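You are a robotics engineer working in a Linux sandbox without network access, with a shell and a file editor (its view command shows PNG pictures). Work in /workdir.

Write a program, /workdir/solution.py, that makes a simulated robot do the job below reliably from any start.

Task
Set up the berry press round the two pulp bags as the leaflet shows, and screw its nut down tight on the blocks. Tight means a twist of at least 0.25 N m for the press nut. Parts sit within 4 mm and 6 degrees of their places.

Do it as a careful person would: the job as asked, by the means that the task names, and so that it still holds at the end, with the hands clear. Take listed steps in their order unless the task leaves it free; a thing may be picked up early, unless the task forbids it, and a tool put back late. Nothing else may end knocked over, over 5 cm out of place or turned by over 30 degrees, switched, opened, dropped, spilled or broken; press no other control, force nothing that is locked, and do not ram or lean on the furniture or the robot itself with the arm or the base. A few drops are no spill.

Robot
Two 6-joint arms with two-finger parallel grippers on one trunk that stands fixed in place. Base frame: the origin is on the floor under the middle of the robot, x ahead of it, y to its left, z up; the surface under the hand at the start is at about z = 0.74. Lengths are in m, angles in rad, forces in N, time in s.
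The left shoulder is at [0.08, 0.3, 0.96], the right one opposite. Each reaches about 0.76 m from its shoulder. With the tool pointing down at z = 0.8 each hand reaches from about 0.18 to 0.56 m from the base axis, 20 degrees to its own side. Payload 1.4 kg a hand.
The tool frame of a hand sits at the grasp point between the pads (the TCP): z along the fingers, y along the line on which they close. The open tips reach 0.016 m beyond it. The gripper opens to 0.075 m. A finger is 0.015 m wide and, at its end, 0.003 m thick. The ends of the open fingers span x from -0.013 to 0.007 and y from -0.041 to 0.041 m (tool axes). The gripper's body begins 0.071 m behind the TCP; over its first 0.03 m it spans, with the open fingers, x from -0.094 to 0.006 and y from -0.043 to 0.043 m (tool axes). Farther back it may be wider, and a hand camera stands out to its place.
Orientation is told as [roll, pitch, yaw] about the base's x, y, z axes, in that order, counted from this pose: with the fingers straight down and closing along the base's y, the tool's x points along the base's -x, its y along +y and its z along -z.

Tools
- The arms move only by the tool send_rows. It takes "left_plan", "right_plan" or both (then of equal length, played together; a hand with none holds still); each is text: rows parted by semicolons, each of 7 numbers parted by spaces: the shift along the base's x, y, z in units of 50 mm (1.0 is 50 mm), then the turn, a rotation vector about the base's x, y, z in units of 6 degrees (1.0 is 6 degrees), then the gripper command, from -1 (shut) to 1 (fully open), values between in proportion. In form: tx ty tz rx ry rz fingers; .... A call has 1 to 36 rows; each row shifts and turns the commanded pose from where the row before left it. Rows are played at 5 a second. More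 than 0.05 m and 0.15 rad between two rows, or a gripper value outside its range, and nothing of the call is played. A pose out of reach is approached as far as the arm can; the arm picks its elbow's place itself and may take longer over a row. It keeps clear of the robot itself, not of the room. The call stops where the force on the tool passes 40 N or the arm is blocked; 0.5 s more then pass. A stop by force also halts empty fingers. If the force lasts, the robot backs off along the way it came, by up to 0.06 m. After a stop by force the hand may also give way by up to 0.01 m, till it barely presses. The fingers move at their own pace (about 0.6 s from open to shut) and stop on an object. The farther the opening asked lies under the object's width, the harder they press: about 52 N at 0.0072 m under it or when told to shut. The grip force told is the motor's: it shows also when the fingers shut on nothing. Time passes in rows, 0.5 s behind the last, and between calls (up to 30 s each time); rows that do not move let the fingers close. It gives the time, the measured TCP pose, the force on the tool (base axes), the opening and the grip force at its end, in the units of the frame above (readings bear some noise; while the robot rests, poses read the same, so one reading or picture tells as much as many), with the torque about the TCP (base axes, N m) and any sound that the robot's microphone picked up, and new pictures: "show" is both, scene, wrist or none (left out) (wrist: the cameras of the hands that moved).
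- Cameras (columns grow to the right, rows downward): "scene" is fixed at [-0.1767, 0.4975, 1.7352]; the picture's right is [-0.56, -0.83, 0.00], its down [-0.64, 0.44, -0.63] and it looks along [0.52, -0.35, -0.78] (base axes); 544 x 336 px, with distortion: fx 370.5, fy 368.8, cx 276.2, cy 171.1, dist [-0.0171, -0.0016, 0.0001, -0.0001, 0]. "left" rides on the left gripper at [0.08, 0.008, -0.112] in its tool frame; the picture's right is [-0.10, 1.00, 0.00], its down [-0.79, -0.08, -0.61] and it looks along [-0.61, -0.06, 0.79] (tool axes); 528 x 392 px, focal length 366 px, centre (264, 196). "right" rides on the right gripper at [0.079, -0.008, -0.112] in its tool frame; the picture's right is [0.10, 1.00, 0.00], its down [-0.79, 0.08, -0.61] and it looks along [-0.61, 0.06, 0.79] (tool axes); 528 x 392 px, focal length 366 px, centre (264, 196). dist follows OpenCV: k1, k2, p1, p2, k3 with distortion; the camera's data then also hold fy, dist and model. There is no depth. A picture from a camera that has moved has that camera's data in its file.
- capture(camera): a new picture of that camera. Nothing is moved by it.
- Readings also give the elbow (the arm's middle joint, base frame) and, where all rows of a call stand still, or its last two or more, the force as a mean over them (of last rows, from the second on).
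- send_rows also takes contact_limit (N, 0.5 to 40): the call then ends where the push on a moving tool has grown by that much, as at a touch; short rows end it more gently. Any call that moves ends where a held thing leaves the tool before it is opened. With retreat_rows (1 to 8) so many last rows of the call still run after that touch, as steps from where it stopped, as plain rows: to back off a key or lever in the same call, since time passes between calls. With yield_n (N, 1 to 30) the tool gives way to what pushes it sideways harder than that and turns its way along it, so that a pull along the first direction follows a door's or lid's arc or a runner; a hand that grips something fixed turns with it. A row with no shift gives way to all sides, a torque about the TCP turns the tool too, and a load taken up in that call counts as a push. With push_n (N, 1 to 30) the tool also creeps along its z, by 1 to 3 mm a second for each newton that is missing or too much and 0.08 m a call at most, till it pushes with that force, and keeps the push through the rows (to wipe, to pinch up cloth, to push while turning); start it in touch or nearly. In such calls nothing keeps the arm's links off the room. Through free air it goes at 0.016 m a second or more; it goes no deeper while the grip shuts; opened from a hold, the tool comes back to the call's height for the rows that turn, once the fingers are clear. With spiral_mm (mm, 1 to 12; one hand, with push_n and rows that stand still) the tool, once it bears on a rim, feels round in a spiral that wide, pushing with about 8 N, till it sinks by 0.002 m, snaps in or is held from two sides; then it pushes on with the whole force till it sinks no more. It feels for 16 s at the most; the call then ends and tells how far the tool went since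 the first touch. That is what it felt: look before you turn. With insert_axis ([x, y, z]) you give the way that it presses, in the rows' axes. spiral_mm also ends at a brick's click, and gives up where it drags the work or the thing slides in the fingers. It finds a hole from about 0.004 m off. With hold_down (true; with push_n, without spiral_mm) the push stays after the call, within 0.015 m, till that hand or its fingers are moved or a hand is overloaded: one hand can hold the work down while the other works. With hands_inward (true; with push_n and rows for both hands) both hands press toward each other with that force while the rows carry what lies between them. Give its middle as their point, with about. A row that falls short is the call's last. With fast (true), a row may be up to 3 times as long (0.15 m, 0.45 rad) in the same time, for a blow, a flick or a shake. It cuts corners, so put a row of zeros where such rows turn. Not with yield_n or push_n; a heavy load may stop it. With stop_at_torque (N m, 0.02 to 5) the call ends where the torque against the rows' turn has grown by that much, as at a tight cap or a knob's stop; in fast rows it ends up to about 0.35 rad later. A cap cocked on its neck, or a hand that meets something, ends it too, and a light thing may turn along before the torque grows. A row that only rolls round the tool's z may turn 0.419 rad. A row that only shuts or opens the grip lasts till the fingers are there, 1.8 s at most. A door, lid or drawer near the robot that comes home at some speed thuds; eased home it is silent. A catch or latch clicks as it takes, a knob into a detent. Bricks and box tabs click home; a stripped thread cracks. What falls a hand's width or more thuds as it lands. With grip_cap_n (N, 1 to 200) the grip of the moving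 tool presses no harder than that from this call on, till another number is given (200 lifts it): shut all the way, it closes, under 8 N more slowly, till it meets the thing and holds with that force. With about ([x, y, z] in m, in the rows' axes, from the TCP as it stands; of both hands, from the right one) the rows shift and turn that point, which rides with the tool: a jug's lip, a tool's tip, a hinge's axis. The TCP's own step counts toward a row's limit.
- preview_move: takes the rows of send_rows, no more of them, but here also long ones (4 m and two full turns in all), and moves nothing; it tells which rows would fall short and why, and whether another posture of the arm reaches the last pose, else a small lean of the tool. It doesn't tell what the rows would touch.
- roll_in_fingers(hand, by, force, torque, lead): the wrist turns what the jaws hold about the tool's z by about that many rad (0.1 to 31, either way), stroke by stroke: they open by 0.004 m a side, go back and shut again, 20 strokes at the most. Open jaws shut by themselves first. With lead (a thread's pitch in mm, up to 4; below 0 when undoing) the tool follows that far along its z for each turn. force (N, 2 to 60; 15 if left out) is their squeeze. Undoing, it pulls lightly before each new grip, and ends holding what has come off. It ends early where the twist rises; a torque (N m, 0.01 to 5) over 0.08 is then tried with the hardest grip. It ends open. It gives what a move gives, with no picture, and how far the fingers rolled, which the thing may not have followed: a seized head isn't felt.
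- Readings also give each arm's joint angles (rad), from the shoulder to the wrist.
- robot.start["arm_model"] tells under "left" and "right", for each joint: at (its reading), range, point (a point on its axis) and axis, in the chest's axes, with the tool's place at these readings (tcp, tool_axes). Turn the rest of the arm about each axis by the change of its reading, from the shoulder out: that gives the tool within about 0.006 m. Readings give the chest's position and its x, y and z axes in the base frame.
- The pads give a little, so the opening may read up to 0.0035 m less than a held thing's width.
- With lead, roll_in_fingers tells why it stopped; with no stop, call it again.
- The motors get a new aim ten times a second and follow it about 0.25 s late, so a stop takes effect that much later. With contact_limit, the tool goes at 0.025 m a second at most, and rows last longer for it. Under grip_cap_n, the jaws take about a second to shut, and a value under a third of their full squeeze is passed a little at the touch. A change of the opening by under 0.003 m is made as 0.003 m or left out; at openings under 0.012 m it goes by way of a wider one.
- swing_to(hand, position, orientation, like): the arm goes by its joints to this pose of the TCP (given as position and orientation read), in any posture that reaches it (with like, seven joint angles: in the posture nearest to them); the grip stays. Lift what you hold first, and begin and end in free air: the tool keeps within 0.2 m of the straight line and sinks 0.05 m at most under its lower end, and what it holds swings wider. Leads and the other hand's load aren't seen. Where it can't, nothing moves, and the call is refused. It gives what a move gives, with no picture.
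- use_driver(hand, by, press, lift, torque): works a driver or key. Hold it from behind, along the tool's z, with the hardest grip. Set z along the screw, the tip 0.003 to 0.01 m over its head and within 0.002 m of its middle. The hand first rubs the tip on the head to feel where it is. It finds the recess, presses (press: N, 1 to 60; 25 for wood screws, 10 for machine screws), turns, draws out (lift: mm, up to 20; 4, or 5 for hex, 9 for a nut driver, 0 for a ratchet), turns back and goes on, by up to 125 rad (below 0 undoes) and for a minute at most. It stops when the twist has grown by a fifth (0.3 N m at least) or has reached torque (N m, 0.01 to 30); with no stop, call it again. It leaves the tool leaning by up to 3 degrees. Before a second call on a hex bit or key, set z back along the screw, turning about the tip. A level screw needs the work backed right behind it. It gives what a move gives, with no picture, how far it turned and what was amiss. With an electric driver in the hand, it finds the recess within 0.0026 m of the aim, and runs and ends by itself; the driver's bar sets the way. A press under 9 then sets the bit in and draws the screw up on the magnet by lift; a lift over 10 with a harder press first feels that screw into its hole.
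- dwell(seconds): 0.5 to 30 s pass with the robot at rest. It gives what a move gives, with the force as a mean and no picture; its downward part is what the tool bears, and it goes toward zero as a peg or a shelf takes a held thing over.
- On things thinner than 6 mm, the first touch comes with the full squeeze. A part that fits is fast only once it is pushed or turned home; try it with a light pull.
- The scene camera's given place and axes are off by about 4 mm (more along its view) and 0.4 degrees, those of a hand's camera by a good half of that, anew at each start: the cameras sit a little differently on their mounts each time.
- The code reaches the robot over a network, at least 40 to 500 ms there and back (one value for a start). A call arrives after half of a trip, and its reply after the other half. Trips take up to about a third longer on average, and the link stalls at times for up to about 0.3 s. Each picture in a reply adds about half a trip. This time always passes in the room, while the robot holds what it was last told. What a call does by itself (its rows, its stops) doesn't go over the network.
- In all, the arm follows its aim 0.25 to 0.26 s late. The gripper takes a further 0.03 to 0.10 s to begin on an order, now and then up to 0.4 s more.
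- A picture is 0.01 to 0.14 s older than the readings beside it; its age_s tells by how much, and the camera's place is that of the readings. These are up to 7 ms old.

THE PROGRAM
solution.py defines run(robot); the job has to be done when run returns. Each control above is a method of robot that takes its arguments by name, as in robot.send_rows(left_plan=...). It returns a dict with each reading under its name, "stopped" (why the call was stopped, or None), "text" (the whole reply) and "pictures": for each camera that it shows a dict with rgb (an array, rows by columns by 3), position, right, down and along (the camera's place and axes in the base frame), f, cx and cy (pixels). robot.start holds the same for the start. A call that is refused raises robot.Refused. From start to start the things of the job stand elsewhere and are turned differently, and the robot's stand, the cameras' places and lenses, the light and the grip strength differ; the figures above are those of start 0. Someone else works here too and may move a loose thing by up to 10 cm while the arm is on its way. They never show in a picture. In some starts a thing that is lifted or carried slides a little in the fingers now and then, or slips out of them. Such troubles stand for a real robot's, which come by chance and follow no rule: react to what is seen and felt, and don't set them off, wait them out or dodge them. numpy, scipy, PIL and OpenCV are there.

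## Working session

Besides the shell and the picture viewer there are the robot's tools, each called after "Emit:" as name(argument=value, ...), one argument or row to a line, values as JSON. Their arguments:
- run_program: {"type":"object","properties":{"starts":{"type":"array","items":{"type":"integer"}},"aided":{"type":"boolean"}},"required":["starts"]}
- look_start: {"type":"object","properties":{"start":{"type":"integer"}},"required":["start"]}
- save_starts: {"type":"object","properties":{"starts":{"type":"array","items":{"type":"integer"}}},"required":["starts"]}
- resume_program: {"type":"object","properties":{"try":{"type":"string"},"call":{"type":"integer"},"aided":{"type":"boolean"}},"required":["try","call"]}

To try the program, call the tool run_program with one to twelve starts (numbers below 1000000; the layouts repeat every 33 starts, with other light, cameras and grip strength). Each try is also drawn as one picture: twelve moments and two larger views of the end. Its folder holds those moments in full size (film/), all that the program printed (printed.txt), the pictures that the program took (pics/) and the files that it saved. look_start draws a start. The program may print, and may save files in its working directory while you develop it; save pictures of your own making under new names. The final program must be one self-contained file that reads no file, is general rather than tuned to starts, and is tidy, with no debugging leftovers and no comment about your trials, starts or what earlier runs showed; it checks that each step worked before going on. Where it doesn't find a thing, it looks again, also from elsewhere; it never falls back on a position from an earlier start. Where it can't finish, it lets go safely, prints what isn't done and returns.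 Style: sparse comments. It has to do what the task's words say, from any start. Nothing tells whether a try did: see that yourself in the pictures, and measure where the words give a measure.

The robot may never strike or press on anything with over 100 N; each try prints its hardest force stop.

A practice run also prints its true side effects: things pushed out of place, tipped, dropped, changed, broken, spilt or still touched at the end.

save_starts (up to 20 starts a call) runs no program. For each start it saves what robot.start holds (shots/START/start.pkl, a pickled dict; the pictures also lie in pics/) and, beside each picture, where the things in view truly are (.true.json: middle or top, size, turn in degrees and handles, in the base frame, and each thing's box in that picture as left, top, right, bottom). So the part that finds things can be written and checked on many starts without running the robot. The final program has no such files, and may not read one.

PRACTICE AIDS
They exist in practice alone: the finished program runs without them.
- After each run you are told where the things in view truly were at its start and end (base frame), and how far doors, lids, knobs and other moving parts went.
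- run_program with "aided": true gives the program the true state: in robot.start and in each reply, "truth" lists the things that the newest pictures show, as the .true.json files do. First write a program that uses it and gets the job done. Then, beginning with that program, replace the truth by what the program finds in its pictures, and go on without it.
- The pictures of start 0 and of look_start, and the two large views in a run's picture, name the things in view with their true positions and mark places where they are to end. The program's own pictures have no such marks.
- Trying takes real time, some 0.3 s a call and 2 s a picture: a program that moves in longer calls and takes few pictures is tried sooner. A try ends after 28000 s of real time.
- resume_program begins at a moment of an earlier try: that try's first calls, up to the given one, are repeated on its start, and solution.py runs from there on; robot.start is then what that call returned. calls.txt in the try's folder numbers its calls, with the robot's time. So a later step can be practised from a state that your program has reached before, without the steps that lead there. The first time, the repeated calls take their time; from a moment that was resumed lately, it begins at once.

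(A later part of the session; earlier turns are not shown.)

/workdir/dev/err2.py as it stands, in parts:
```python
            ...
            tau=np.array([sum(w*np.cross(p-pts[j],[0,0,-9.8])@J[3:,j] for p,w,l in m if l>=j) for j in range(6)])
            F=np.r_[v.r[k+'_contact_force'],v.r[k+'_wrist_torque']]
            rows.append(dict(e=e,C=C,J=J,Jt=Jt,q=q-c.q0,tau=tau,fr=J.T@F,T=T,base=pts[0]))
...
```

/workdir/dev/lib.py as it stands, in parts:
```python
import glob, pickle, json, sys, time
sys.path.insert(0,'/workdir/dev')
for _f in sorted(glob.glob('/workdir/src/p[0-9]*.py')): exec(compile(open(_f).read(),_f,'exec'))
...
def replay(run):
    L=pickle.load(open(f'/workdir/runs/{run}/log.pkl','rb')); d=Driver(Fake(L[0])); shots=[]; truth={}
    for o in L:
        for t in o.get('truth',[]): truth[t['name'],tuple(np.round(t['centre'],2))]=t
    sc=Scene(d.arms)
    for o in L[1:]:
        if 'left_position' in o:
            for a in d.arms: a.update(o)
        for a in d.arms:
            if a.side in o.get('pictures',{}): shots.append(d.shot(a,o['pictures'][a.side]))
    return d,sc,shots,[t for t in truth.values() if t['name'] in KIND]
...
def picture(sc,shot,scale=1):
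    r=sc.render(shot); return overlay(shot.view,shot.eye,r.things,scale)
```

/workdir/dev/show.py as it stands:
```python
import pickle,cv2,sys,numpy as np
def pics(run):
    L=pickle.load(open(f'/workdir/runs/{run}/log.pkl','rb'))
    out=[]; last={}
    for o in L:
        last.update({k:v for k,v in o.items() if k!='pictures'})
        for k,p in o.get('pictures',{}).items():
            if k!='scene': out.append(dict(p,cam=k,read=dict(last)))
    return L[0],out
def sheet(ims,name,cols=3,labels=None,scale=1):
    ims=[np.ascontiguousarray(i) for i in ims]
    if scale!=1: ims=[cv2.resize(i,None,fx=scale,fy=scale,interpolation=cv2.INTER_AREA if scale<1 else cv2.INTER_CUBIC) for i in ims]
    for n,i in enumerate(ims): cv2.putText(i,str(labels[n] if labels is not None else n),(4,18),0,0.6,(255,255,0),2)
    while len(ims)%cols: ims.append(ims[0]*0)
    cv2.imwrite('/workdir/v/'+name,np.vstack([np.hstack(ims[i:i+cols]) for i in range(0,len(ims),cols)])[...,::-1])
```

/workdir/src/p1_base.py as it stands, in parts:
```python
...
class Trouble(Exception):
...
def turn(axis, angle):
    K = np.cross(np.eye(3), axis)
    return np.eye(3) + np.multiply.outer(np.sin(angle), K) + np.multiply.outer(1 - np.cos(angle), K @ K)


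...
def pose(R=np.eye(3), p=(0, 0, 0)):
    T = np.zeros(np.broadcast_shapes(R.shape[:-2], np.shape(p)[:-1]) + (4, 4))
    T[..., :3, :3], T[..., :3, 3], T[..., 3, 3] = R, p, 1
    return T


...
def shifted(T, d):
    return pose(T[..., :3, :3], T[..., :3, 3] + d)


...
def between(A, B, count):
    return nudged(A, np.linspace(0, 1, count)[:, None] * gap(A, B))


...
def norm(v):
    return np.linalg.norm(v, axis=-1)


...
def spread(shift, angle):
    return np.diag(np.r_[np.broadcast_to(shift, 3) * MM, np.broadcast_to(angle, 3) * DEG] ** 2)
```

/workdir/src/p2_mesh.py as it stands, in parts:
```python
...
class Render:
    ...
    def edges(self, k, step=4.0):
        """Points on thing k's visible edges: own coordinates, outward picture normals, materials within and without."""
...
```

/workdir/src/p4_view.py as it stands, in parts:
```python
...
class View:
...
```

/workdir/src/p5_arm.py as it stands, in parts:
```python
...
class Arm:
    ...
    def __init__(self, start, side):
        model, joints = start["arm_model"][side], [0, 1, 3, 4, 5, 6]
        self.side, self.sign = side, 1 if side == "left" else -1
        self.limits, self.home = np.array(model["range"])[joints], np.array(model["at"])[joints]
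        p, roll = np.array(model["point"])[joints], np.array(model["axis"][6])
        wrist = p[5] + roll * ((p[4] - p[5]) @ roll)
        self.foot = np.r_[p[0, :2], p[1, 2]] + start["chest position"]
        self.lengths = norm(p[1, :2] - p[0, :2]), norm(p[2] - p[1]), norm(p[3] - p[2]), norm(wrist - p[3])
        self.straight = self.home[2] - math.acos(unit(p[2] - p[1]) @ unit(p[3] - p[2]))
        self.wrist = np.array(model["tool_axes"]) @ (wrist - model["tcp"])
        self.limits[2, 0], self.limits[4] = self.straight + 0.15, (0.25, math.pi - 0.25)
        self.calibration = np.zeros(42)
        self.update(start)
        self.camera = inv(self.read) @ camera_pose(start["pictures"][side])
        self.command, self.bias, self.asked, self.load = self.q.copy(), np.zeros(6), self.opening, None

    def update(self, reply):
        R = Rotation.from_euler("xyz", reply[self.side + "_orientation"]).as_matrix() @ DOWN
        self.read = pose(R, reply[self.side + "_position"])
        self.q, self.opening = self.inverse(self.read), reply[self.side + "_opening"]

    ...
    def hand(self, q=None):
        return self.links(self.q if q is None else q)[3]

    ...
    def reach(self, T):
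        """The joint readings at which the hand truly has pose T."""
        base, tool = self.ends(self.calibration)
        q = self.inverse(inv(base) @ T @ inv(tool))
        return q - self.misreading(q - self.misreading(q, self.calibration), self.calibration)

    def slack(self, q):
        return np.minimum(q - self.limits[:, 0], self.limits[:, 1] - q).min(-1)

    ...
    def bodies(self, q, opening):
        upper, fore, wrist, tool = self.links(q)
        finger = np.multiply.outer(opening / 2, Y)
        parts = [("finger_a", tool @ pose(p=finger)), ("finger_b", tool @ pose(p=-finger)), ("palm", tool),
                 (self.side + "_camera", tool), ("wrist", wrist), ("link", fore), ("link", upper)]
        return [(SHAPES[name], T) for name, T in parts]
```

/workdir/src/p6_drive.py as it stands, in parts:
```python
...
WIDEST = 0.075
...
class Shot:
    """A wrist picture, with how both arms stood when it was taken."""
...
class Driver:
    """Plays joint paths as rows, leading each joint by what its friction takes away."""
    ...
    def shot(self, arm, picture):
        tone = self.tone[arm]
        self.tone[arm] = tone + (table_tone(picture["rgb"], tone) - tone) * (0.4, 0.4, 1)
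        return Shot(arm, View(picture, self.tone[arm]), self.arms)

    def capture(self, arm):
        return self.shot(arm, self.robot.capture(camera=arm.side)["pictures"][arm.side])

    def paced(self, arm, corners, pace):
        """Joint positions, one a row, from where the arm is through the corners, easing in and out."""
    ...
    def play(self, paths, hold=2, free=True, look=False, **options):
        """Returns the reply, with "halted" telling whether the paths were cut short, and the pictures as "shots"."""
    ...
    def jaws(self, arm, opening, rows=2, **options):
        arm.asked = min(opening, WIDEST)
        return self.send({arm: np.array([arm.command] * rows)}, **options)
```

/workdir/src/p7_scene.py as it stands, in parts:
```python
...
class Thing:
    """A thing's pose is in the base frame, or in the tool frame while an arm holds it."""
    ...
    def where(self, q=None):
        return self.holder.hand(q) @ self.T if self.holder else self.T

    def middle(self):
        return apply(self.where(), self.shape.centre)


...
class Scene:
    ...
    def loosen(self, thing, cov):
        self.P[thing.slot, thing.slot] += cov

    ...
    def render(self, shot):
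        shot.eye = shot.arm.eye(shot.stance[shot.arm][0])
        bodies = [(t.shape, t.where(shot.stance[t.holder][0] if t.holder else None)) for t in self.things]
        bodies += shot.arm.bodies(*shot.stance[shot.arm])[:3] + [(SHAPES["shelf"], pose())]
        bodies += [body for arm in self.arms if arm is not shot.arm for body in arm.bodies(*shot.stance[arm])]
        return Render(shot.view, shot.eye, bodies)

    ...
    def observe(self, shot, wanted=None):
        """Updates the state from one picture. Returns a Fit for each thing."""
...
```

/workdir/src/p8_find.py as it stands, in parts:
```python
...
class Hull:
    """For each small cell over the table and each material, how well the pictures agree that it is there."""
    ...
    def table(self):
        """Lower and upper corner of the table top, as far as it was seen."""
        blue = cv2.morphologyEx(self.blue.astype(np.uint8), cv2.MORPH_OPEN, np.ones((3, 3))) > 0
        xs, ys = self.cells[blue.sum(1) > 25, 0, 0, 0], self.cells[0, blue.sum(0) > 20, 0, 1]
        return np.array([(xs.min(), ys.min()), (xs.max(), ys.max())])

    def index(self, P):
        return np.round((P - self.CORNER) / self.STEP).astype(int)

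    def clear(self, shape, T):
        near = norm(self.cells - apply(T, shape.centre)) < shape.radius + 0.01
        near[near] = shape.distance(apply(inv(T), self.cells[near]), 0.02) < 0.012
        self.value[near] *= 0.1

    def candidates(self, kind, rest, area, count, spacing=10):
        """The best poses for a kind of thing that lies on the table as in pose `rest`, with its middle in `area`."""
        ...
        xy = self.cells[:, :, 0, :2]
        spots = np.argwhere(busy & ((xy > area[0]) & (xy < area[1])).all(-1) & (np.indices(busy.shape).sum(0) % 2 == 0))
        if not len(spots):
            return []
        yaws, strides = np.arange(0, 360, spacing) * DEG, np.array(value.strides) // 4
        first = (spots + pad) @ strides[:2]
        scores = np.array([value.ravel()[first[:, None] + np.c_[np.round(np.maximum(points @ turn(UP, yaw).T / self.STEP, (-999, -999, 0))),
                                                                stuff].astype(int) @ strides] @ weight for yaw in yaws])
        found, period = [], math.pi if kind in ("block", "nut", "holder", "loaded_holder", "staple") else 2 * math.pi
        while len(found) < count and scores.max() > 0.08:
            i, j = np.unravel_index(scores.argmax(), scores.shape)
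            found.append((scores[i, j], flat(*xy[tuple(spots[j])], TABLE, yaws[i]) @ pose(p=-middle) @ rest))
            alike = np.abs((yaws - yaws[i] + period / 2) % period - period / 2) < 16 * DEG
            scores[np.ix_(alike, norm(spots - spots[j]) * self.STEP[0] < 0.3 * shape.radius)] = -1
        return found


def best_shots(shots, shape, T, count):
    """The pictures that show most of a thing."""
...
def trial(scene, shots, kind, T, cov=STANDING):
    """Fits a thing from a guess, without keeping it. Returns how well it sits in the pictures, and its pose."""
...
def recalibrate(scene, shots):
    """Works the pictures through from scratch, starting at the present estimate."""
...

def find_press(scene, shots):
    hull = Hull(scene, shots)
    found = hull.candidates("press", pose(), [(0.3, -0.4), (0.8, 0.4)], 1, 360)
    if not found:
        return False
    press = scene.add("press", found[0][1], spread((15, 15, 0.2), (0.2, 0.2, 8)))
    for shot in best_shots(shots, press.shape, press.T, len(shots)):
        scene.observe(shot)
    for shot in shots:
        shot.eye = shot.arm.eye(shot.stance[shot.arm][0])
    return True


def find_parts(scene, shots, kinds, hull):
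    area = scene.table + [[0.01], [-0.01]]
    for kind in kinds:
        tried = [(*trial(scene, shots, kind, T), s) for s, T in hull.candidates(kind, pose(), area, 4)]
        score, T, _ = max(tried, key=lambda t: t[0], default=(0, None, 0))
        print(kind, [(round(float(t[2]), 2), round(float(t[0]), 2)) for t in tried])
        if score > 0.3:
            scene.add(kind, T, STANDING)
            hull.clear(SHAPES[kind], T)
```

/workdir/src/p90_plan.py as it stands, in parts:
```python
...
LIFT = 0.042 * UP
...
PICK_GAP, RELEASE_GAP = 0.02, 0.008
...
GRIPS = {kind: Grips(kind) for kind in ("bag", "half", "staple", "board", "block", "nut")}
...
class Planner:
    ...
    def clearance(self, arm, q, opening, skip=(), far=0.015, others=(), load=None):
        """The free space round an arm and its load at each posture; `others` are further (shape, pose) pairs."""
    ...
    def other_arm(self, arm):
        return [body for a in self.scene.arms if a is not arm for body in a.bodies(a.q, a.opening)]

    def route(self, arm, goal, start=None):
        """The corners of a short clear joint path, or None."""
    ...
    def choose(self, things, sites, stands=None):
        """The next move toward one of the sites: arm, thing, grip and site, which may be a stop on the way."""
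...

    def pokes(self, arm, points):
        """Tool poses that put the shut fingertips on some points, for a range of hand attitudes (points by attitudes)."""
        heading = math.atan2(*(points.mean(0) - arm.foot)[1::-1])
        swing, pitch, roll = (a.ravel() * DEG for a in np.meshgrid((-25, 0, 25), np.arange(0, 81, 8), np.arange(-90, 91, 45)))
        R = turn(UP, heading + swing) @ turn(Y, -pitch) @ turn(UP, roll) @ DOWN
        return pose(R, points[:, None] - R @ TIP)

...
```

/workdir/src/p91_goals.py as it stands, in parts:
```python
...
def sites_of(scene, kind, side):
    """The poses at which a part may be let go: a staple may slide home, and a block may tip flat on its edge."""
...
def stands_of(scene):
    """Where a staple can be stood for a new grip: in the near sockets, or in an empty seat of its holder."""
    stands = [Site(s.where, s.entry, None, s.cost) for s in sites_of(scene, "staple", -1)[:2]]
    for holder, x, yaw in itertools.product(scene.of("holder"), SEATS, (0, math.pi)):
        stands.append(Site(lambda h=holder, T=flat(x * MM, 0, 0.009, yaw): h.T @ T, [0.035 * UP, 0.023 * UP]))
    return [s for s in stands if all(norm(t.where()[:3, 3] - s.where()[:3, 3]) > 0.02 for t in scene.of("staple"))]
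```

```bash
cd /workdir; python3 - <<'E'
p='src/p8_find.py'; s=open(p).read()
a=s.index('def find_press(')
s=s[:a]+'''def find_press(scene, shots):
    found = Hull(scene, shots).candidates("press", pose(), [(0.3, -0.4), (0.8, 0.4)], 1, 360)
    if found:
        press = scene.add("press", found[0][1], spread((15, 15, 0.2), (0.2, 0.2, 8)))
        for shot in best_shots(shots, press.shape, press.T, len(shots)):
            scene.observe(shot)
        recalibrate(scene, shots)
        for shot in shots:
            scene.render(shot)


def find_part(scene, shots, hull, kind, least):
    """Adds a thing of this kind to the scene if the pictures show one more of them."""
    best, area = (least, None), scene.table + [[0.01], [-0.01]]
    cov = STANDING * (4 if kind == "leaflet" else 1)
    for _, T in hull.candidates(kind, pose(), area, 8):
        best = max(best, trial(scene, shots, kind, T, cov), key=lambda tried: tried[0])
        if best[0] > 0.66:
            break
    if best[1] is not None:
        hull.clear(SHAPES[kind], best[1])
        return scene.add(kind, best[1], STANDING)
'''
open(p,'w').write(s)
p='src/p6_drive.py'; s=open(p).read()
s=s.replace('''        return Shot(arm, View(picture, self.tone[arm]), self.arms)
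''','''        arm.view = View(picture, self.tone[arm])
        return Shot(arm, arm.view, self.arms)
''')
open(p,'w').write(s)
p='src/p5_arm.py'; s=open(p).read()
s=s.replace('''        self.command, self.bias, self.asked, self.load = self.q.copy(), np.zeros(6), self.opening, None
''','''        self.command, self.bias, self.asked = self.q.copy(), np.zeros(6), self.opening
        self.load = self.view = None

    def own(self, q):
        """This arm's version of a posture given for the left arm."""
        return np.array(q) if self.sign > 0 else np.multiply(q, (-1, 1, 1, 1, -1, -1)) + (0, 0, 0, 0, math.pi, 0)
''')
open(p,'w').write(s)
p='src/p90_plan.py'; s=open(p).read()
s=s.replace('''    def pokes(self''','''    def vantages(self, arm, point, others=()):
        """Postures from which an arm's camera sees a point past the shut fingers, the easiest first."""
        heading = math.atan2(*(point - arm.foot)[1::-1])
        swing, dip, roll, distance = (a.ravel() for a in np.meshgrid(range(-60, 61, 15), range(25, 70, 14), (-40, 0, 40), (0.24, 0.3, 0.36)))
        sight = turn(UP, heading + swing * DEG) @ turn(Y, dip * DEG) @ np.c_[Y, UP, X] @ turn(UP, roll * DEG)
        q = arm.reach(pose(sight @ turn(X, -14 * DEG), point - distance[:, None] * sight[..., 2]) @ inv(arm.camera))
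        q, distance = q[arm.slack(q) > 0.12], distance[arm.slack(q) > 0.12]
        ok = self.clearance(arm, q, np.zeros(len(q)), (), 0.036, self.other_arm(arm) + list(others)) > 0.035
        return q[ok][np.argsort(8 * distance[ok] + 0.3 * norm(q[ok] - arm.q))]

    def watching(self, arm, thing, others=()):
        """The posture from which an arm's camera sees most of a thing's edges."""
        best, postures = (10, None), self.vantages(arm, thing.middle(), others)[:60]
        for q in postures[::max(len(postures) // 10, 1)]:
            shot = Shot(arm, arm.view, self.scene.arms)
            shot.stance[arm] = q, 0.0
            edge = self.scene.render(shot).edges(self.scene.things.index(thing), 3.0)
            best = max(best, (len(edge["points"]) if edge else 0, q), key=lambda option: option[0])
        return best[1]

    def pokes(self''')
open(p,'w').write(s)
E
cat > src/p92_job.py <<'E'


# ---------------------------------------------------------------- the job

# postures of the left arm, high over the table, from which the two cameras between them see all of it
TOUR = np.array([[0.2, -0.08, 1.71, 1.36, 1.75, 0.61], [-0.17, 0.09, 1.49, 1.37, 0.98, 1.44],
                 [-0.14, -0.21, 1.59, 1.32, 1.48, 1.72], [-0.46, 0.39, 0.99, 1.32, 1.54, 1.77],
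                 [-0.42, 0.23, 1.27, 1.36, 1.72, 0.57], [-0.47, -0.11, 1.82, 1.31, 1.31, -1.43]])
PARTS = dict(leaflet=1, bag=2, half=2, loaded_holder=1, board=2, block=2, nut=1)
GRIP_FORCE = dict(bag=30, half=45, staple=25, board=30, block=30, nut=40)
FRESH_GRIP = spread((2, 1, 2), (2, 3, 2))
SLIDE = spread((2, 0.3, 2), (0.5, 3, 0.5))
LET_GO = spread(2, (2, 2, 3))


class Setback(Exception):
    """A step went wrong in a way that a fresh look and a new try may mend."""


class Job:
    def __init__(self, robot):
        self.driver = Driver(robot)
        self.arms = self.driver.arms
        self.scene = Scene(self.arms)
        self.planner = Planner(self.scene)

    def other(self, arm):
        return self.arms[arm is self.arms[0]]

    def see(self, shots):
        """Takes pictures into the estimate, and returns each thing's best fit."""
        for arm in self.arms:
            if arm.load:
                self.scene.loosen(arm.load, SLIDE)
        fits = [self.scene.observe(shot) for shot in shots]
        return {t: max((f[t] for f in fits), key=lambda fit: (fit.good, fit.count)) for t in self.scene.things}

    def follow(self, arm, corners, pace, look=False, hold=3, **options):
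        reply = self.driver.play({arm: self.driver.paced(arm, corners, pace)}, hold, look=look, **options)
        if arm.load and arm.opening < 0.003:
            raise Setback(f"the {arm.load.kind} slipped from the {arm.side} hand")
        if reply["halted"]:
            raise Setback(f"the {arm.side} arm was stopped: {reply['stopped']}")
        return reply["shots"]

    def travel(self, arm, goal, look=False):
        corners = self.planner.route(arm, goal)
        if corners is None and self.park(self.other(arm)):
            corners = self.planner.route(arm, goal)
        if corners is None:
            raise Setback(f"the {arm.side} arm has no clear way")
        return self.follow(arm, corners, 0.03, look)

    def park(self, arm):
        if np.abs(arm.q - arm.own(TOUR[0])).max() < 0.1:
            return False
        self.travel(arm, arm.own(TOUR[0]))
        return True

    def slide(self, arm, T, pace=0.01, look=False, **options):
        """Moves the hand in a straight line to its true pose T."""
        q = arm.reach(between(arm.hand(), T, 5))[1:]
        if arm.slack(q).min() < 0:
            raise Setback(f"the {arm.side} arm can't reach")
        return self.follow(arm, q, pace, look, **options)

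    def settle(self, arm, T, within=0.0012):
        for _ in range(3):
            error = gap(arm.hand(), T)
            if norm(error[:3]) + 0.06 * norm(error[3:]) < within:
                break
            self.slide(arm, T, 0.005)

    def tour(self, jitter):
        shots = []
        for arm in self.arms:
            arm.asked = 0
            if self.scene.table is not None:
                self.park(arm)
        for q in TOUR + jitter * self.planner.rng.uniform(-1, 1, TOUR.shape) * (0.1, 0, 0, 0.1, 0.25, 0.25):
            paths = {arm: self.driver.paced(arm, [arm.own(q)], 0.035) for arm in self.arms}
            shots += self.driver.play(paths, 3, look=True)["shots"]
        return shots

    def survey(self):
        scene, shots = self.scene, []
        for attempt in range(3):
            shots = self.tour(attempt > 0) + shots[:12]
            if not scene.things:
                find_press(scene, shots)
            if scene.things:
                hull = Hull(scene, shots)
                scene.table = hull.table()
                for thing in scene.things:
                    hull.clear(thing.shape, thing.T)
                for kind, count in PARTS.items():
                    for _ in range(count - len(scene.of(kind))):
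                        find_part(scene, shots, hull, kind, 0.45)
                recalibrate(scene, shots)
                if all(len(scene.of(kind)) == count for kind, count in PARTS.items()):
                    holder = scene.of("loaded_holder")[0]
                    holder.kind, holder.shape = "holder", SHAPES["holder"]
                    for x in SEATS:
                        scene.add("staple", holder.T @ pose(p=(x * MM, 0, 4 * MM)), spread((4, 4, 0.5), (1, 1, 3)))
                    return
        raise Trouble("not all parts were found")

    def pick(self, arm, thing, grip):
        grips = GRIPS[thing.kind]
        target, width = lambda: thing.T @ grips.T[grip], grips.width[grip]
        self.park(self.other(arm))
        arm.asked = min(width + PICK_GAP, WIDEST)
        self.scene.loosen(thing, spread((3, 3, 0), (0, 0, 2)))
        if not self.see(self.travel(arm, arm.reach(shifted(target(), LIFT)), True))[thing].good:
            raise Setback(f"the {thing.kind} is not where it was")
        self.settle(arm, shifted(target(), LIFT), 0.003)
        if self.see(self.slide(arm, target(), look=True))[thing].bad:
            raise Setback(f"the {thing.kind} is not where it was")
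        self.settle(arm, target())
        self.driver.jaws(arm, 0, 6, grip_cap_n=GRIP_FORCE[thing.kind])
        if abs(arm.opening - width) > 0.008:
            raise Setback(f"the {thing.kind} was not gripped")
        arm.load = thing
        self.scene.put(thing, inv(grips.T[grip]), FRESH_GRIP, arm)
        if not self.see(self.slide(arm, shifted(arm.hand(), LIFT), look=True))[thing].good:
            raise Setback(f"the {thing.kind} is not seen in the hand")

    def put(self, arm, site):
        thing, helper = arm.load, self.other(arm)
        target = lambda shift=0: shifted(site.where(), shift) @ inv(thing.T)
        shots = self.travel(arm, arm.reach(target(site.entry[0])), True)
        self.see(shots)
        watched = len(site.entry) > 1 and self.watch(helper, thing, arm.bodies(arm.reach(target()), arm.opening))
        for shift in site.entry[1:]:
            self.see(self.slide(arm, target(shift), look=True) + ([self.driver.capture(helper)] if watched else []))
            self.settle(arm, target(shift))
        self.slide(arm, target(-0.0005 * UP), 0.005, free=False)
        self.let_go(arm)
        return self.see(self.slide(arm, shifted(arm.hand(), LIFT), look=True) + ([self.driver.capture(helper)] if watched else []))[thing]

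    def watch(self, arm, thing, others=()):
        q = self.planner.watching(arm, thing, others)
        if q is not None:
            arm.asked = 0
            self.see(self.travel(arm, q, True))
        return q is not None

    def let_go(self, arm):
        thing, arm.load = arm.load, None
        self.scene.put(thing, thing.where(), LET_GO)
        self.driver.jaws(arm, arm.opening + RELEASE_GAP + 0.001, 3)

    def install(self, kind):
        sides = [1, -1]
        for _ in range(8):
            things = [t for t in self.scene.of(kind) if not t.placed]
            sites = [s for side in sides[:1 if kind in ("staple", "block") else 2] for s in sites_of(self.scene, kind, side)]
            move = self.planner.choose(things, sites, stands_of(self.scene) if kind == "staple" else None)
            if move is None:
                raise Trouble(f"no way to move a {kind}")
            arm, thing, grip, site = move
            self.pick(arm, thing, grip)
            self.put(arm, site)
            if site.side:
                thing.placed = True
                sides.remove(site.side)
            if not sides:
                return
E
cat > dev/dbg.py <<'E'
exec(open('/workdir/dev/lib.py').read())
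import traceback, os
class Tap:
    def __init__(s, r): s.r = r; s.start = r.start; s.Refused = r.Refused; s.n = 0; s.truth = {}; s.last = r.start
    def __getattr__(s, k):
        def f(**kw):
            o = getattr(s.r, k)(**kw); s.n += 1
            if 'left_position' in o: s.last = o
            s.truth = o.get('truth') or s.truth
            return o
        return f
def tilt(G): return round(math.acos(np.clip(-G[2,2],-1,1))/DEG)
def f6(g): return '[%.1f %.1f %.1f|%.1f %.1f %.1f]' % (*(g[:3]*1e3), *(g[3:]/DEG))
class Dbg(Job):
    def __init__(s, robot):
        s.tap = Tap(robot); super().__init__(s.tap); s.ims = []; s.t0 = time.time(); s.logf = open('log.txt', 'w'); os.makedirs('ov', exist_ok=True)
    def log(s, *a): print('c%d %ds' % (s.tap.n, time.time()-s.t0), *a, file=s.logf, flush=True)
    def see(s, shots):
        before = {t: t.T for t in s.scene.things}
        fits = super().see(shots)
        for sh in shots:
            cv2.imwrite('ov/%03d_%s.jpg' % (s.tap.n, sh.arm.side), picture(s.scene, sh, 1)[..., ::-1], [1, 92])
        t = getattr(s, 'focus', None)
        if t in fits: s.log('  see', ''.join(sh.arm.side[0] for sh in shots), t.kind, 'n%d e%.2f c%.2f' % (fits[t].count, fits[t].edges, fits[t].colour), f6(gap(before[t], t.T)),
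              ' '.join('BAD:%s' % x.kind for x, f in fits.items() if f.bad))
        return fits
    def follow(s, arm, corners, pace, look=False, hold=3, **o):
        r = super().follow(arm, corners, pace, look, hold, **o)
        s.log('  move', arm.side[0], len(corners), f6(gap(arm.hand(np.array(corners[-1])), arm.hand())), 'F', np.round(s.tap.last[arm.side + '_contact_force']), 'op %.1f' % (arm.opening*1e3))
        return r
    def pick(s, arm, thing, grip):
        s.focus = thing; G = GRIPS[thing.kind].T[grip]
        s.log('PICK', thing.kind, arm.side, 'at', thing.middle(), 'grip', G[:3, 3]*1e3, 'tilt', tilt(G), 'width', GRIPS[thing.kind].width[grip]*1e3)
        return super().pick(arm, thing, grip)
    def put(s, arm, site):
        thing = arm.load; s.log('PUT', thing.kind, site.side, site.where()[:3, 3])
        r = super().put(arm, site)
        s.log('  result', f6(gap(site.where(), thing.T)))
        return r
    def let_go(s, arm):
        s.log('  let go'); return super().let_go(arm)
    def save(s, name):
        d = s.driver; r, d.robot = d.robot, None
        views = [a.view for a in s.arms]
        pickle.dump(dict(call=s.tap.n, arms=[{k: v for k, v in a.__dict__.items() if k != 'load'} for a in s.arms], P=s.scene.P, table=s.scene.table, tone=[d.tone[a] for a in s.arms],
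                         things=[(t.kind, t.T, t.slot, t.placed) for t in s.scene.things]), open(name + '.pkl', 'wb'))
        d.robot = r; s.log('SAVED', name)
    def load(s, path):
        o = pickle.load(open(path, 'rb'))
        for a, v, t in zip(s.arms, o['arms'], o['tone']): a.__dict__.update(v); s.driver.tone[a] = t
        s.scene.P, s.scene.table = o['P'], o['table']; s.scene.things = []
        for k, T, slot, placed in o['things']:
            t = Thing(k, T, slot); t.placed = placed; s.scene.things.append(t)
        s.scene.posture = {a: a.q for a in s.arms}; s.tap.n = o['call']
E
cat > solution.py <<'E'
import sys
sys.path.insert(0, '/workdir/dev')
exec(open('/workdir/dev/dbg.py').read())
import __main__; __main__.View = View
def run(robot):
    j = Dbg(robot)
    try:
        j.survey(); j.log('SURVEY', j.scene.things[0].T[:3, 3], j.scene.table.ravel())
        for kind in PLACES:
            j.install(kind)
            for a in j.arms: a.view = a.view
            try: j.save(kind)
            except Exception as e: j.log('nosave', e)
    except Exception as e:
        j.log(traceback.format_exc()[-600:]); print(repr(e))
E
python3 - <<'E'
p='/workdir/dev/dbg.py'; s=open(p).read()
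s=s.replace("if k != 'load'}","if k not in ('load','view')}").replace("        views = [a.view for a in s.arms]\n","")
s=s.replace("        s.scene.P, s.scene.table = o['P']","        for a in s.arms: s.driver.capture(a)\n        s.scene.P, s.scene.table = o['P']")
open(p,'w').write(s)
E
python3 -c "exec(open('solution.py').read())"
```

```text
(no output)
```

Emit:
run_program(
  starts=[3],
  aided=true,
)

```text
start 3: the program ran to its end; ended at 326 s after 105 calls; force stops 0; side effects: press staple0 is still touched; picture: runs/012_start3/film.png
truly, at the start (base frame, m): pulp bag middle [0.709, -0.105, 0.771], turned 137.0 degrees; basket half middle [0.591, -0.345, 0.787], turned -117.0 degrees; brass staple middle [0.303, -0.173, 0.766], turned -78.0 degrees; half-round board middle [0.329, 0.176, 0.758], turned -129.0 degrees; press block middle [0.404, -0.387, 0.753], turned 172.0 degrees; pulp bag middle [0.547, 0.191, 0.771], turned 180.0 degrees; basket half middle [0.487, 0.36, 0.787], turned 45.0 degrees; brass staple middle [0.289, -0.108, 0.766], turned -78.0 degrees; half-round board middle [0.312, 0.396, 0.758], turned 43.0 degrees; press block middle [0.481, -0.135, 0.753], turned 57.0 degrees; press nut middle [0.331, 0.002, 0.758], turned 0.0 degrees; staple holder middle [0.296, -0.141, 0.754], turned -78.0 degrees; leaflet middle [0.763, 0.254, 0.873], turned -80.0 degrees
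truly, at the end (base frame, m): pulp bag middle [0.492, 0.066, 0.816], turned 87.0 degrees; basket half middle [0.491, -0.011, 0.827], turned -92.0 degrees; brass staple middle [0.408, 0.034, 0.896], turned -90.0 degrees; half-round board middle [0.329, 0.176, 0.758], turned -129.0 degrees; press block middle [0.404, -0.387, 0.753], turned 172.0 degrees; pulp bag middle [0.492, -0.007, 0.816], turned -90.0 degrees; basket half middle [0.494, 0.07, 0.827], turned 88.0 degrees; brass staple middle [0.289, -0.108, 0.766], turned -78.0 degrees; half-round board middle [0.312, 0.396, 0.758], turned 43.0 degrees; press block middle [0.481, -0.135, 0.753], turned 57.0 degrees; press nut middle [0.331, 0.002, 0.758], turned 0.0 degrees; staple holder middle [0.296, -0.141, 0.754], turned -78.0 degrees; leaflet middle [0.763, 0.254, 0.873], turned -80.0 degrees
Setback('the staple is not seen in the hand')
```

```bash
cd /workdir/runs/012_start3; cat log.txt | cut -c1-150
```

```text
c6 34s SURVEY [0.494 0.027 0.74 ] [ 0.225 -0.575  0.935  0.64 ]
c6 35s PICK bag right at [ 0.712 -0.111  0.771] grip [33.583 34.296 50.135] tilt 49 width 47.16642371182581
c7 46s   move l 1 [-0.3 0.0 -0.9|0.1 0.2 0.1] F [ 3. -0.  2.] op 0.0
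c8 51s   move r 1 [1.6 -2.2 -0.0|-0.0 -0.3 0.2] F [3. 0. 0.] op 66.8
c8 51s   see r bag n105 e0.77 c0.91 [-0.2 -3.9 0.0|-0.0 0.1 0.0] 
c9 52s   move r 4 [-1.5 -1.4 -4.2|-0.1 0.6 -0.2] F [ 2.  1. -4.] op 66.8
c10 53s   move r 4 [-1.9 0.8 0.7|-0.0 0.2 0.1] F [13.  2. -2.] op 66.8
c11 56s   move r 4 [0.4 -0.6 1.2|-0.0 0.1 -0.1] F [-8. -0.  2.] op 66.8
c11 56s   see r bag n137 e0.55 c0.86 [0.3 0.8 -0.0|-0.1 -0.0 0.3] 
c12 57s   move r 4 [0.4 0.8 1.0|-0.0 -0.0 -0.1] F [1. 0. 2.] op 66.8
c13 58s   move r 4 [0.6 -0.9 1.2|-0.0 -0.2 -0.1] F [2. 1. 1.] op 66.8
c14 59s   move r 4 [-2.7 0.0 -3.6|-0.1 0.6 0.1] F [ 8.  1. -0.] op 66.8
c16 66s   move r 4 [-6.0 -2.6 -8.5|-0.6 2.0 -0.3] F [ 7.  2. -6.] op 49.3
c16 66s   see r bag n124 e0.63 c0.86 [-1.1 -0.3 0.5|-0.2 2.0 -1.6] 
c16 66s PUT bag 1 [0.494 0.027 0.782]
c17 75s   move r 3 [-5.0 3.0 -0.7|0.6 1.0 1.1] F [1. 0. 0.] op 49.2
c17 75s   see r bag n123 e0.59 c0.86 [-0.0 -0.2 0.1|0.1 0.2 -0.3] 
c18 85s   move l 1 [-0.2 0.0 0.6|0.2 -0.2 0.2] F [-5.  1.  0.] op 0.0
c18 85s   see l bag n90 e0.77 c0.86 [0.1 -0.0 -0.8|0.1 -0.9 0.5] 
c19 88s   move r 4 [-0.5 -2.2 -0.5|-0.2 0.5 0.1] F [-1.  1.  1.] op 49.2
c20 90s   see rl bag n124 e0.59 c0.87 [-0.2 0.1 0.2|0.0 -0.3 0.2] 
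c21 92s   move r 4 [0.2 1.0 1.3|0.3 -0.2 -0.1] F [-5. -7. -2.] op 49.2
c22 94s   move r 4 [0.2 -0.1 0.8|0.3 0.1 0.0] F [ 1.  2. -1.] op 49.2
c23 96s   move r 4 [2.0 1.1 2.9|-0.1 -0.4 -0.2] F [-4. -1.  4.] op 49.2
c23 96s   let go
c25 100s   move r 4 [3.7 3.9 2.7|1.0 -1.1 -0.0] F [ 1.  0. -4.] op 58.2
c26 101s   see rl bag n91 e0.63 c0.90 [-1.3 1.1 -0.2|1.3 1.2 -1.6] 
c26 101s   result [0.5 2.6 2.5|1.2 0.7 -1.8]
c26 102s PICK bag left at [0.554 0.187 0.772] grip [ 33.583 -33.677  59.883] tilt 42 width 47.16642371182581
c27 106s   move r 3 [1.8 -2.6 2.3|-0.8 -0.7 0.1] F [ 4. -1.  2.] op 58.2
c28 110s   move l 1 [-1.7 0.0 0.4|-0.2 0.3 0.1] F [-10.  -2.   0.] op 67.3
c28 110s   see l bag n98 e0.76 c0.95 [1.1 0.3 0.0|0.1 0.0 0.6] 
c29 111s   move l 4 [0.5 -0.4 0.8|-0.2 -0.2 -0.2] F [-9. -1.  0.] op 67.3
c30 114s   move l 4 [1.9 -0.9 -0.7|-0.2 -0.6 -0.2] F [-0. -0.  3.] op 67.3
c30 115s   see l bag n149 e0.61 c0.88 [0.1 0.7 0.0|0.0 -0.1 -0.0] 
c31 116s   move l 4 [0.1 0.7 2.0|-0.1 0.2 0.2] F [-7. -2.  2.] op 67.3
c32 117s   move l 4 [0.1 -1.4 -1.5|-0.0 -0.1 -0.1] F [6. 1. 0.] op 67.3
c33 118s   move l 4 [-1.7 1.0 -1.8|-0.0 0.3 0.2] F [ 7.  0. -1.] op 67.3
c35 124s   move l 4 [-1.6 2.2 -3.8|1.1 0.6 -0.0] F [-0.  0. -6.] op 47.7
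c35 125s   see l bag n133 e0.64 c0.89 [-2.7 0.9 -2.6|-1.1 1.4 0.3] 
c35 125s PUT bag -1 [0.496 0.026 0.782]
c37 139s   move l 3 [-6.8 0.9 -3.1|0.6 2.0 -0.7] F [ 1. -1. -1.] op 47.7
c37 139s   see l bag n134 e0.67 c0.85 [0.2 0.5 -0.6|-0.5 0.2 0.1] 
c38 150s   move r 1 [3.5 -0.1 1.7|-0.4 -1.0 -0.1] F [ 0. -1.  2.] op 0.0
c38 150s   see r bag n87 e0.76 c0.87 [0.2 -0.2 -0.2|0.2 -0.4 -0.3] 
c39 155s   move l 4 [-1.9 1.2 -2.7|0.6 1.0 -0.2] F [-0. -0. -0.] op 47.7
c40 156s   see lr bag n134 e0.55 c0.81 [-0.2 0.3 0.4|-0.3 -0.2 -0.1] 
c41 159s   move l 4 [-0.7 1.8 -2.6|0.4 0.4 -0.1] F [ 4. -4. -3.] op 47.7
c42 161s   move l 4 [-1.3 -0.1 -2.1|0.4 0.3 -0.2] F [-0.  1. -6.] op 47.7
c43 163s   move l 4 [-0.4 1.1 -1.2|0.3 0.3 -0.0] F [ 3. -2. -5.] op 47.7
c44 165s   move l 4 [1.6 -0.6 4.0|-0.2 -0.6 0.3] F [-5.  3.  1.] op 47.6
c44 165s   let go
c46 170s   move l 4 [4.7 -4.2 7.5|-1.3 -1.6 0.0] F [-0.  1. -2.] op 56.6
c47 171s   see lr bag n95 e0.69 c0.94 [-1.3 -0.9 0.3|0.2 2.1 0.9] 
c47 171s   result [0.5 -1.7 4.1|0.0 1.4 1.1]
c47 171s SAVED bag
c47 171s PICK half left at [0.498 0.357 0.788] grip [68.647 16.319 97.811] tilt 14 width 8.6
c48 175s   move r 1 [0.3 -1.3 -1.5|-0.3 0.4 0.2] F [ 4. -0.  3.] op 0.0
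c49 180s   move l 3 [3.7 2.3 2.2|0.5 -1.0 0.3] F [-7. -2. -1.] op 28.1
c49 180s   see l half n422 e0.73 c0.88 [-0.1 1.2 0.0|-0.1 0.0 -0.2] 
c50 181s   move l 4 [0.3 1.1 1.2|0.4 -0.3 0.1] F [-1. -1.  2.] op 28.1
c51 184s   move l 4 [0.4 -0.0 -0.1|0.4 -0.3 -0.1] F [-2.  1.  2.] op 28.1
c51 184s   see l half n640 e0.68 c0.84 [0.2 -0.4 0.0|-0.0 0.1 0.1] 
c52 185s   move l 4 [0.6 0.5 0.1|0.0 0.0 -0.0] F [-8. -2.  0.] op 28.1
c54 192s   move l 4 [-0.6 -0.0 -1.4|-0.1 0.2 -0.0] F [ 1.  0. -5.] op 8.7
c54 192s   see l half n623 e0.69 c0.84 [-0.8 -0.3 -0.8|0.1 -0.0 -0.1] 
c54 192s PUT half 1 [0.496 0.026 0.778]
c55 200s   move l 3 [0.2 0.4 -0.2|0.3 0.1 0.0] F [-3.  2. -3.] op 8.7
c55 200s   see l half n606 e0.66 c0.84 [-0.0 0.0 0.4|-0.1 0.0 0.0] 
c56 209s   move r 1 [0.3 -0.3 0.4|0.3 -0.0 0.1] F [-6. -3. -2.] op 0.0
c56 209s   see r half n608 e0.64 c0.82 [-0.1 -0.0 0.5|-0.4 -0.1 -0.0] 
c57 213s   move l 4 [0.0 -0.7 0.5|-0.1 0.1 0.0] F [-0.  1. -0.] op 8.7
c58 214s   see lr half n535 e0.67 c0.84 [0.2 -0.0 -0.3|0.3 0.2 -0.0] 
c59 217s   move l 4 [-0.1 -0.0 0.1|0.2 0.1 -0.1] F [ 1. -0. -1.] op 8.7
c60 219s   move l 4 [-0.9 -0.6 1.6|-0.0 0.0 -0.3] F [2. 1. 4.] op 8.7
c60 219s   let go
c62 224s   move l 4 [0.6 0.0 -1.2|-0.0 -0.0 -0.1] F [-1.  1. -3.] op 17.7
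c63 225s   see lr half n423 e0.64 c0.79 [0.3 -0.1 0.2|-0.0 -0.0 0.0] 
c63 225s   result [-0.9 -0.7 1.4|-0.1 -0.0 -0.3]
c63 226s PICK half right at [ 0.591 -0.352  0.788] grip [69.755 10.62  98.093] tilt 21 width 8.6
c64 229s   move l 1 [0.5 -0.7 0.3|-0.3 -0.1 -0.0] F [3. 1. 2.] op 17.7
c65 234s   move r 1 [1.2 -1.7 0.5|-0.2 -0.1 -0.5] F [-9.  2. -0.] op 29.0
c65 234s   see r half n315 e0.74 c0.89 [-1.0 -3.0 -0.0|-0.1 -0.0 -0.1] 
c66 235s   move r 4 [1.6 1.5 -1.5|0.2 0.1 -0.0] F [12. -1.  2.] op 29.0
c67 238s   move r 4 [0.2 0.1 1.6|0.1 -0.2 -0.1] F [-2.  0.  2.] op 29.0
c67 238s   see r half n550 e0.70 c0.86 [-0.4 -0.3 -0.0|-0.0 0.0 -0.0] 
c68 240s   move r 4 [-1.6 0.7 -1.6|0.2 0.2 0.0] F [-6.  1. -1.] op 29.0
c69 241s   move r 4 [1.1 0.2 2.2|0.1 -0.2 -0.1] F [-11.   1.  -1.] op 29.0
c70 243s   move r 4 [-2.0 1.0 -3.4|-0.1 0.3 0.0] F [ 4. -1. -0.] op 29.0
c72 251s   move r 4 [-1.4 0.1 0.4|-0.0 0.4 -0.1] F [-3.  0. -4.] op 8.7
c72 251s   see r half n527 e0.70 c0.88 [-0.7 0.4 -2.3|-0.2 -0.0 -0.3] 
c72 251s PUT half -1 [0.496 0.026 0.778]
c73 262s   move r 3 [0.3 -0.2 -2.1|-0.3 0.1 0.1] F [3. 1. 0.] op 8.7
c73 262s   see r half n515 e0.69 c0.91 [0.5 -0.2 0.1|0.1 0.3 -0.1] 
c74 271s   move l 1 [-1.5 0.9 -0.7|0.2 0.1 0.1] F [-3.  2. -0.] op 0.0
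c74 272s   see l half n572 e0.70 c0.91 [0.3 0.3 -0.1|0.0 -0.2 0.1] 
c75 277s   move r 4 [-2.2 0.2 -1.5|-0.3 0.2 0.0] F [ 1.  0. -0.] op 8.7
c76 279s   see rl half n508 e0.64 c0.82 [-0.8 -0.1 -0.1|-0.1 -0.0 0.0] 
c77 282s   move r 4 [-0.1 -0.9 0.3|0.0 0.0 -0.1] F [ 8.  5. -1.] op 8.7
c78 286s   move r 4 [0.5 -0.1 1.3|-0.1 -0.2 0.1] F [-9. -4. -1.] op 8.7
c78 286s   let go
c80 291s   move r 4 [1.9 -0.3 4.6|0.4 -0.6 -0.1] F [-8. -5. -3.] op 17.7
c81 292s   see rl half n520 e0.64 c0.81 [-0.3 0.5 0.6|0.0 0.1 0.2] 
c81 292s   result [0.4 0.3 1.3|-0.0 -0.1 0.3]
c81 292s SAVED half
c81 294s PICK staple right at [ 0.305 -0.175  0.766] grip [ 0.     6.691 49.311] tilt 14 width 32.6
c82 300s   move l 1 [0.1 -0.9 1.6|0.2 -0.6 0.3] F [ 0. -1. -1.] op 0.0
c83 304s   move r 3 [2.2 0.3 2.9|0.5 -0.4 0.1] F [-0. -1.  2.] op 52.7
c83 305s   see r staple n71 e0.80 c0.89 [0.5 0.6 -0.1|0.0 -0.1 0.8] 
c84 306s   move r 4 [-0.6 0.2 -1.3|-0.0 0.0 -0.0] F [ 0. -1.  3.] op 52.7
c85 309s   move r 4 [0.8 1.5 -0.3|0.2 -0.2 0.0] F [ 0. -1.  2.] op 52.7
c85 309s   see r staple n86 e0.77 c0.92 [0.5 0.1 -0.1|-0.1 -0.5 -0.3] 
c86 311s   move r 4 [0.5 -0.5 0.4|-0.3 -0.2 0.0] F [ 4.  1. -2.] op 52.7
c88 317s   move r 4 [-1.0 -1.1 0.7|-0.0 0.1 -0.1] F [-0.  1. -4.] op 33.5
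c88 317s   see r staple n117 e0.52 c0.75 [-2.6 0.6 3.2|0.0 0.2 0.5] 
c88 317s PUT staple None [0.413 0.027 0.839]
c89 324s   move r 3 [-2.0 -0.4 -1.7|-0.7 0.3 -0.1] F [1. 1. 2.] op 33.5
c89 324s   see r staple n117 e0.56 c0.77 [-0.4 0.1 -0.3|-0.0 -1.2 -0.1] 
c90 333s   move l 1 [0.6 -0.4 0.1|-0.1 -0.3 -0.1] F [ 2. -0.  2.] op 0.0
c90 333s   see l staple n57 e0.36 c0.52 [-0.6 -0.1 -1.6|-0.2 0.6 0.1] 
c91 336s   move r 4 [0.6 1.4 -0.8|0.5 -0.1 0.3] F [0. 1. 2.] op 33.5
c92 337s   see rl staple n116 e0.55 c0.76 [1.2 -0.0 0.5|0.1 -0.5 0.0] 
c93 339s   move r 4 [-0.5 -0.0 -0.4|-0.0 -0.1 -0.0] F [-7. -8. -3.] op 33.5
c94 343s   move r 4 [3.4 1.1 2.8|0.3 -1.1 -0.2] F [-7. -6.  3.] op 33.5
c94 343s   let go
c96 348s   move r 4 [-0.5 -0.3 -0.1|-0.1 -0.1 -0.0] F [-7. -7. -2.] op 42.5
c97 349s   see rl staple n42 e0.70 c0.76 [-3.0 -1.3 -5.4|-0.8 -1.6 0.9] 
c97 349s   result [1.0 -0.1 -3.0|-0.5 -2.6 0.7]
c97 350s PICK staple left at [0.413 0.027 0.858] grip [ 0.     3.738 48.883] tilt 42 width 32.6
c98 355s   move r 1 [1.9 -1.3 1.7|0.4 0.3 -0.1] F [ 4. -0.  2.] op 42.5
c99 358s   move l 1 [1.5 0.4 -1.0|0.0 0.4 0.1] F [-4.  4.  0.] op 52.8
c99 359s   see l staple n88 e0.80 c0.89 [1.8 -0.1 -1.3|-0.0 -1.0 -1.0] 
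c100 362s   move l 4 [-0.3 0.2 0.3|0.2 0.3 -0.3] F [-1.  0.  4.] op 52.8
c100 362s   see l staple n77 e0.69 c0.88 [1.1 0.5 -1.2|0.8 1.0 0.9] 
c101 366s   move l 4 [1.8 -0.2 2.3|-0.5 -0.6 0.3] F [-4.  4.  2.] op 52.9
c102 369s   move l 4 [0.9 -1.4 0.2|-0.2 -0.2 -0.1] F [-2.  3.  1.] op 52.9
c103 371s   move l 4 [0.4 -0.3 -0.5|-0.1 -0.1 0.1] F [ 2. -1.  0.] op 52.9
c105 382s   move l 4 [-1.4 1.4 -1.6|0.3 0.5 -0.0] F [-0. -1. -3.] op 33.5
c105 382s   see l staple n145 e0.38 c0.67 [-4.4 -0.4 3.4|-0.1 4.0 -0.2] 
c105 382s Traceback (most recent call last):
  File "solution.py", line 10, in run
    j.install(kind)
    ~~~~~~~~~^^^^^^
  File "/workdir/src/p92_job.py", line 162, in install
    self.pick(arm, thing, grip)
    ~~~~~~~~~^^^^^^^^^^^^^^^^^^
  File "<string>", line 34, in pick
  File "/workdir/src/p92_job.py", line 126, in pick
    raise Setback(f"the {thing.kind} is not seen in the hand")
<run_path>.Setback: the staple is not seen in the hand
```

View /workdir/runs/012_start3/film.png

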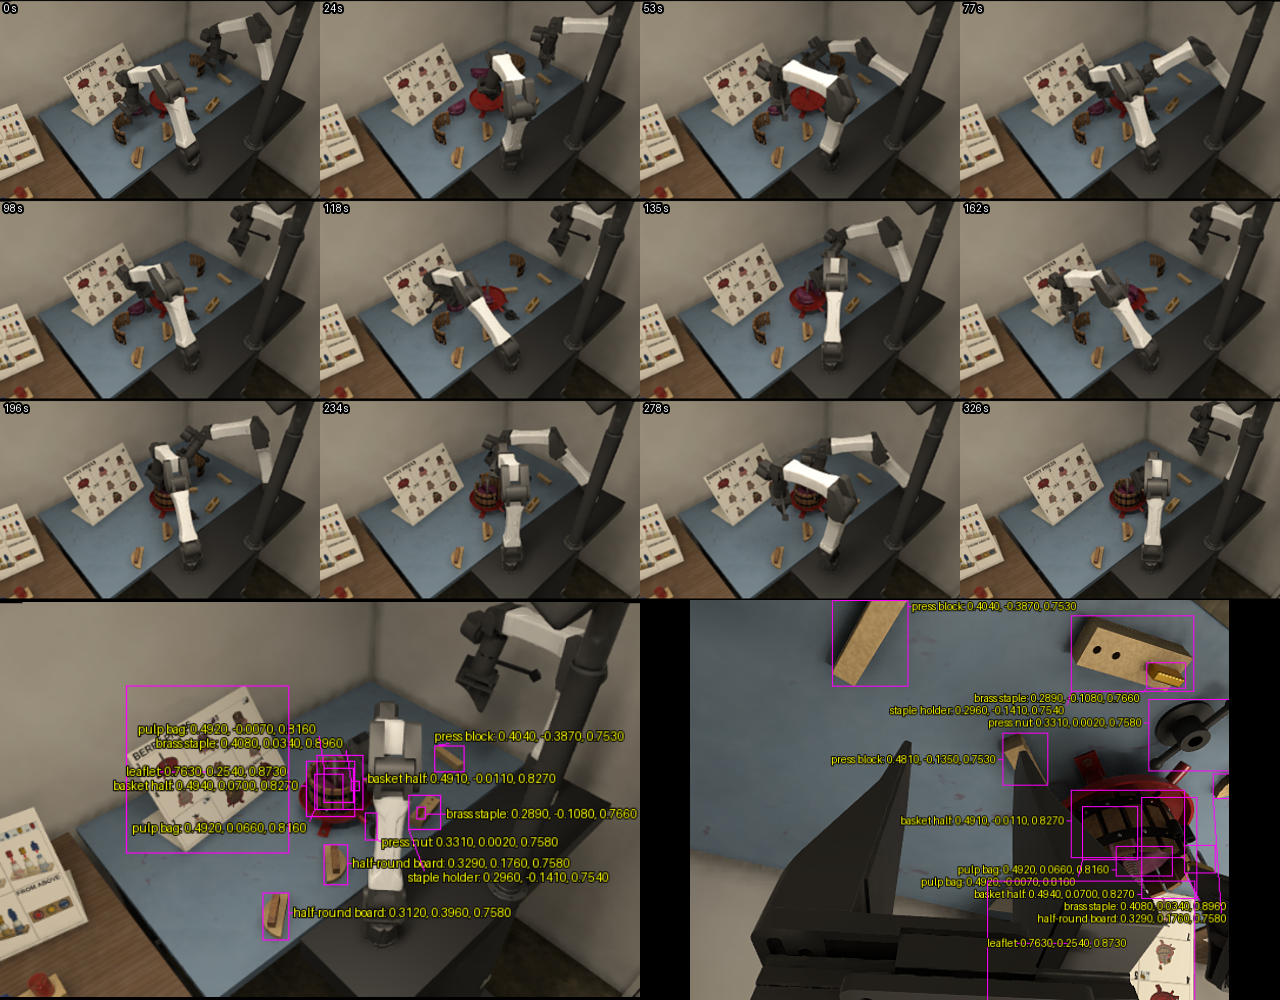

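```bash
cd /workdir; cat > dev/ov.py <<'E'
import sys,cv2,glob
sys.path.insert(0,'/workdir/dev')
from show import sheet
# ov.py run cols scale crop(x0,y0,x1,y1|all) names...
run=glob.glob('/workdir/runs/'+sys.argv[1]+'*')[0]; cols=int(sys.argv[2]); sc=float(sys.argv[3]); crop=None if sys.argv[4]=='all' else list(map(int,sys.argv[4].split(',')))
ims=[];lab=[]
for n in sys.argv[5:]:
    raw=n.endswith('!'); n=n.rstrip('!'); k=int(n[:-1]); side='left' if n[-1]=='l' else 'right'
    f=f'{run}/pics/{k:03d}_{side}.png' if raw else f'{run}/ov/{k:03d}_{side}.jpg'
    im=cv2.imread(f)
    if im is None: print('no',f); continue
    im=im[...,::-1]
    if raw: im=(255*(im/255.)**0.75).astype('uint8')
    if crop: im=im[crop[1]:crop[3],crop[0]:crop[2]]
    ims.append(im); lab.append(n)
sheet(ims,'a.png',cols,lab,sc)
E
python3 dev/ov.py 012 3 1.6 140,50,400,260 88r! 88r 92r! 90l! 90l 92l! 105l! 105l 97r!; ls runs/012_start3/pics | sed -n '60,200p' | grep png | tr '\n' ' '
```

```text
no /workdir/runs/012_start3/pics/092_right.png
no /workdir/runs/012_start3/pics/090_left.png
no /workdir/runs/012_start3/pics/092_left.png
no /workdir/runs/012_start3/pics/105_left.png
056_left.png 057_right.png 064_left.png 066_right.png 068_left.png 071_left.png 075_left.png 076_left.png 077_right.png 079_left.png 080_right.png 084_left.png 086_right.png 088_right.png 091_right.png 097_right.png 098_right.png 099_left.png 101_right.png 102_left.png 106_right.png 108_left.png 110_right.png 113_right.png 116_right.png 117_right.png 119_left.png 120_right.png 121_left.png 126_right.png 127_left.png 129_left.png 130_left.png 136_left.png [ WARN:0@0.025] global loadsave.cpp:275 findDecoder imread_('/workdir/runs/012_start3/pics/092_right.png'): can't open/read file: check file path/integrity
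[ WARN:0@0.026] global loadsave.cpp:275 findDecoder imread_('/workdir/runs/012_start3/pics/090_left.png'): can't open/read file: check file path/integrity
[ WARN:0@0.027] global loadsave.cpp:275 findDecoder imread_('/workdir/runs/012_start3/pics/092_left.png'): can't open/read file: check file path/integrity
[ WARN:0@0.027] global loadsave.cpp:275 findDecoder imread_('/workdir/runs/012_start3/pics/105_left.png'): can't open/read file: check file path/integrity
```

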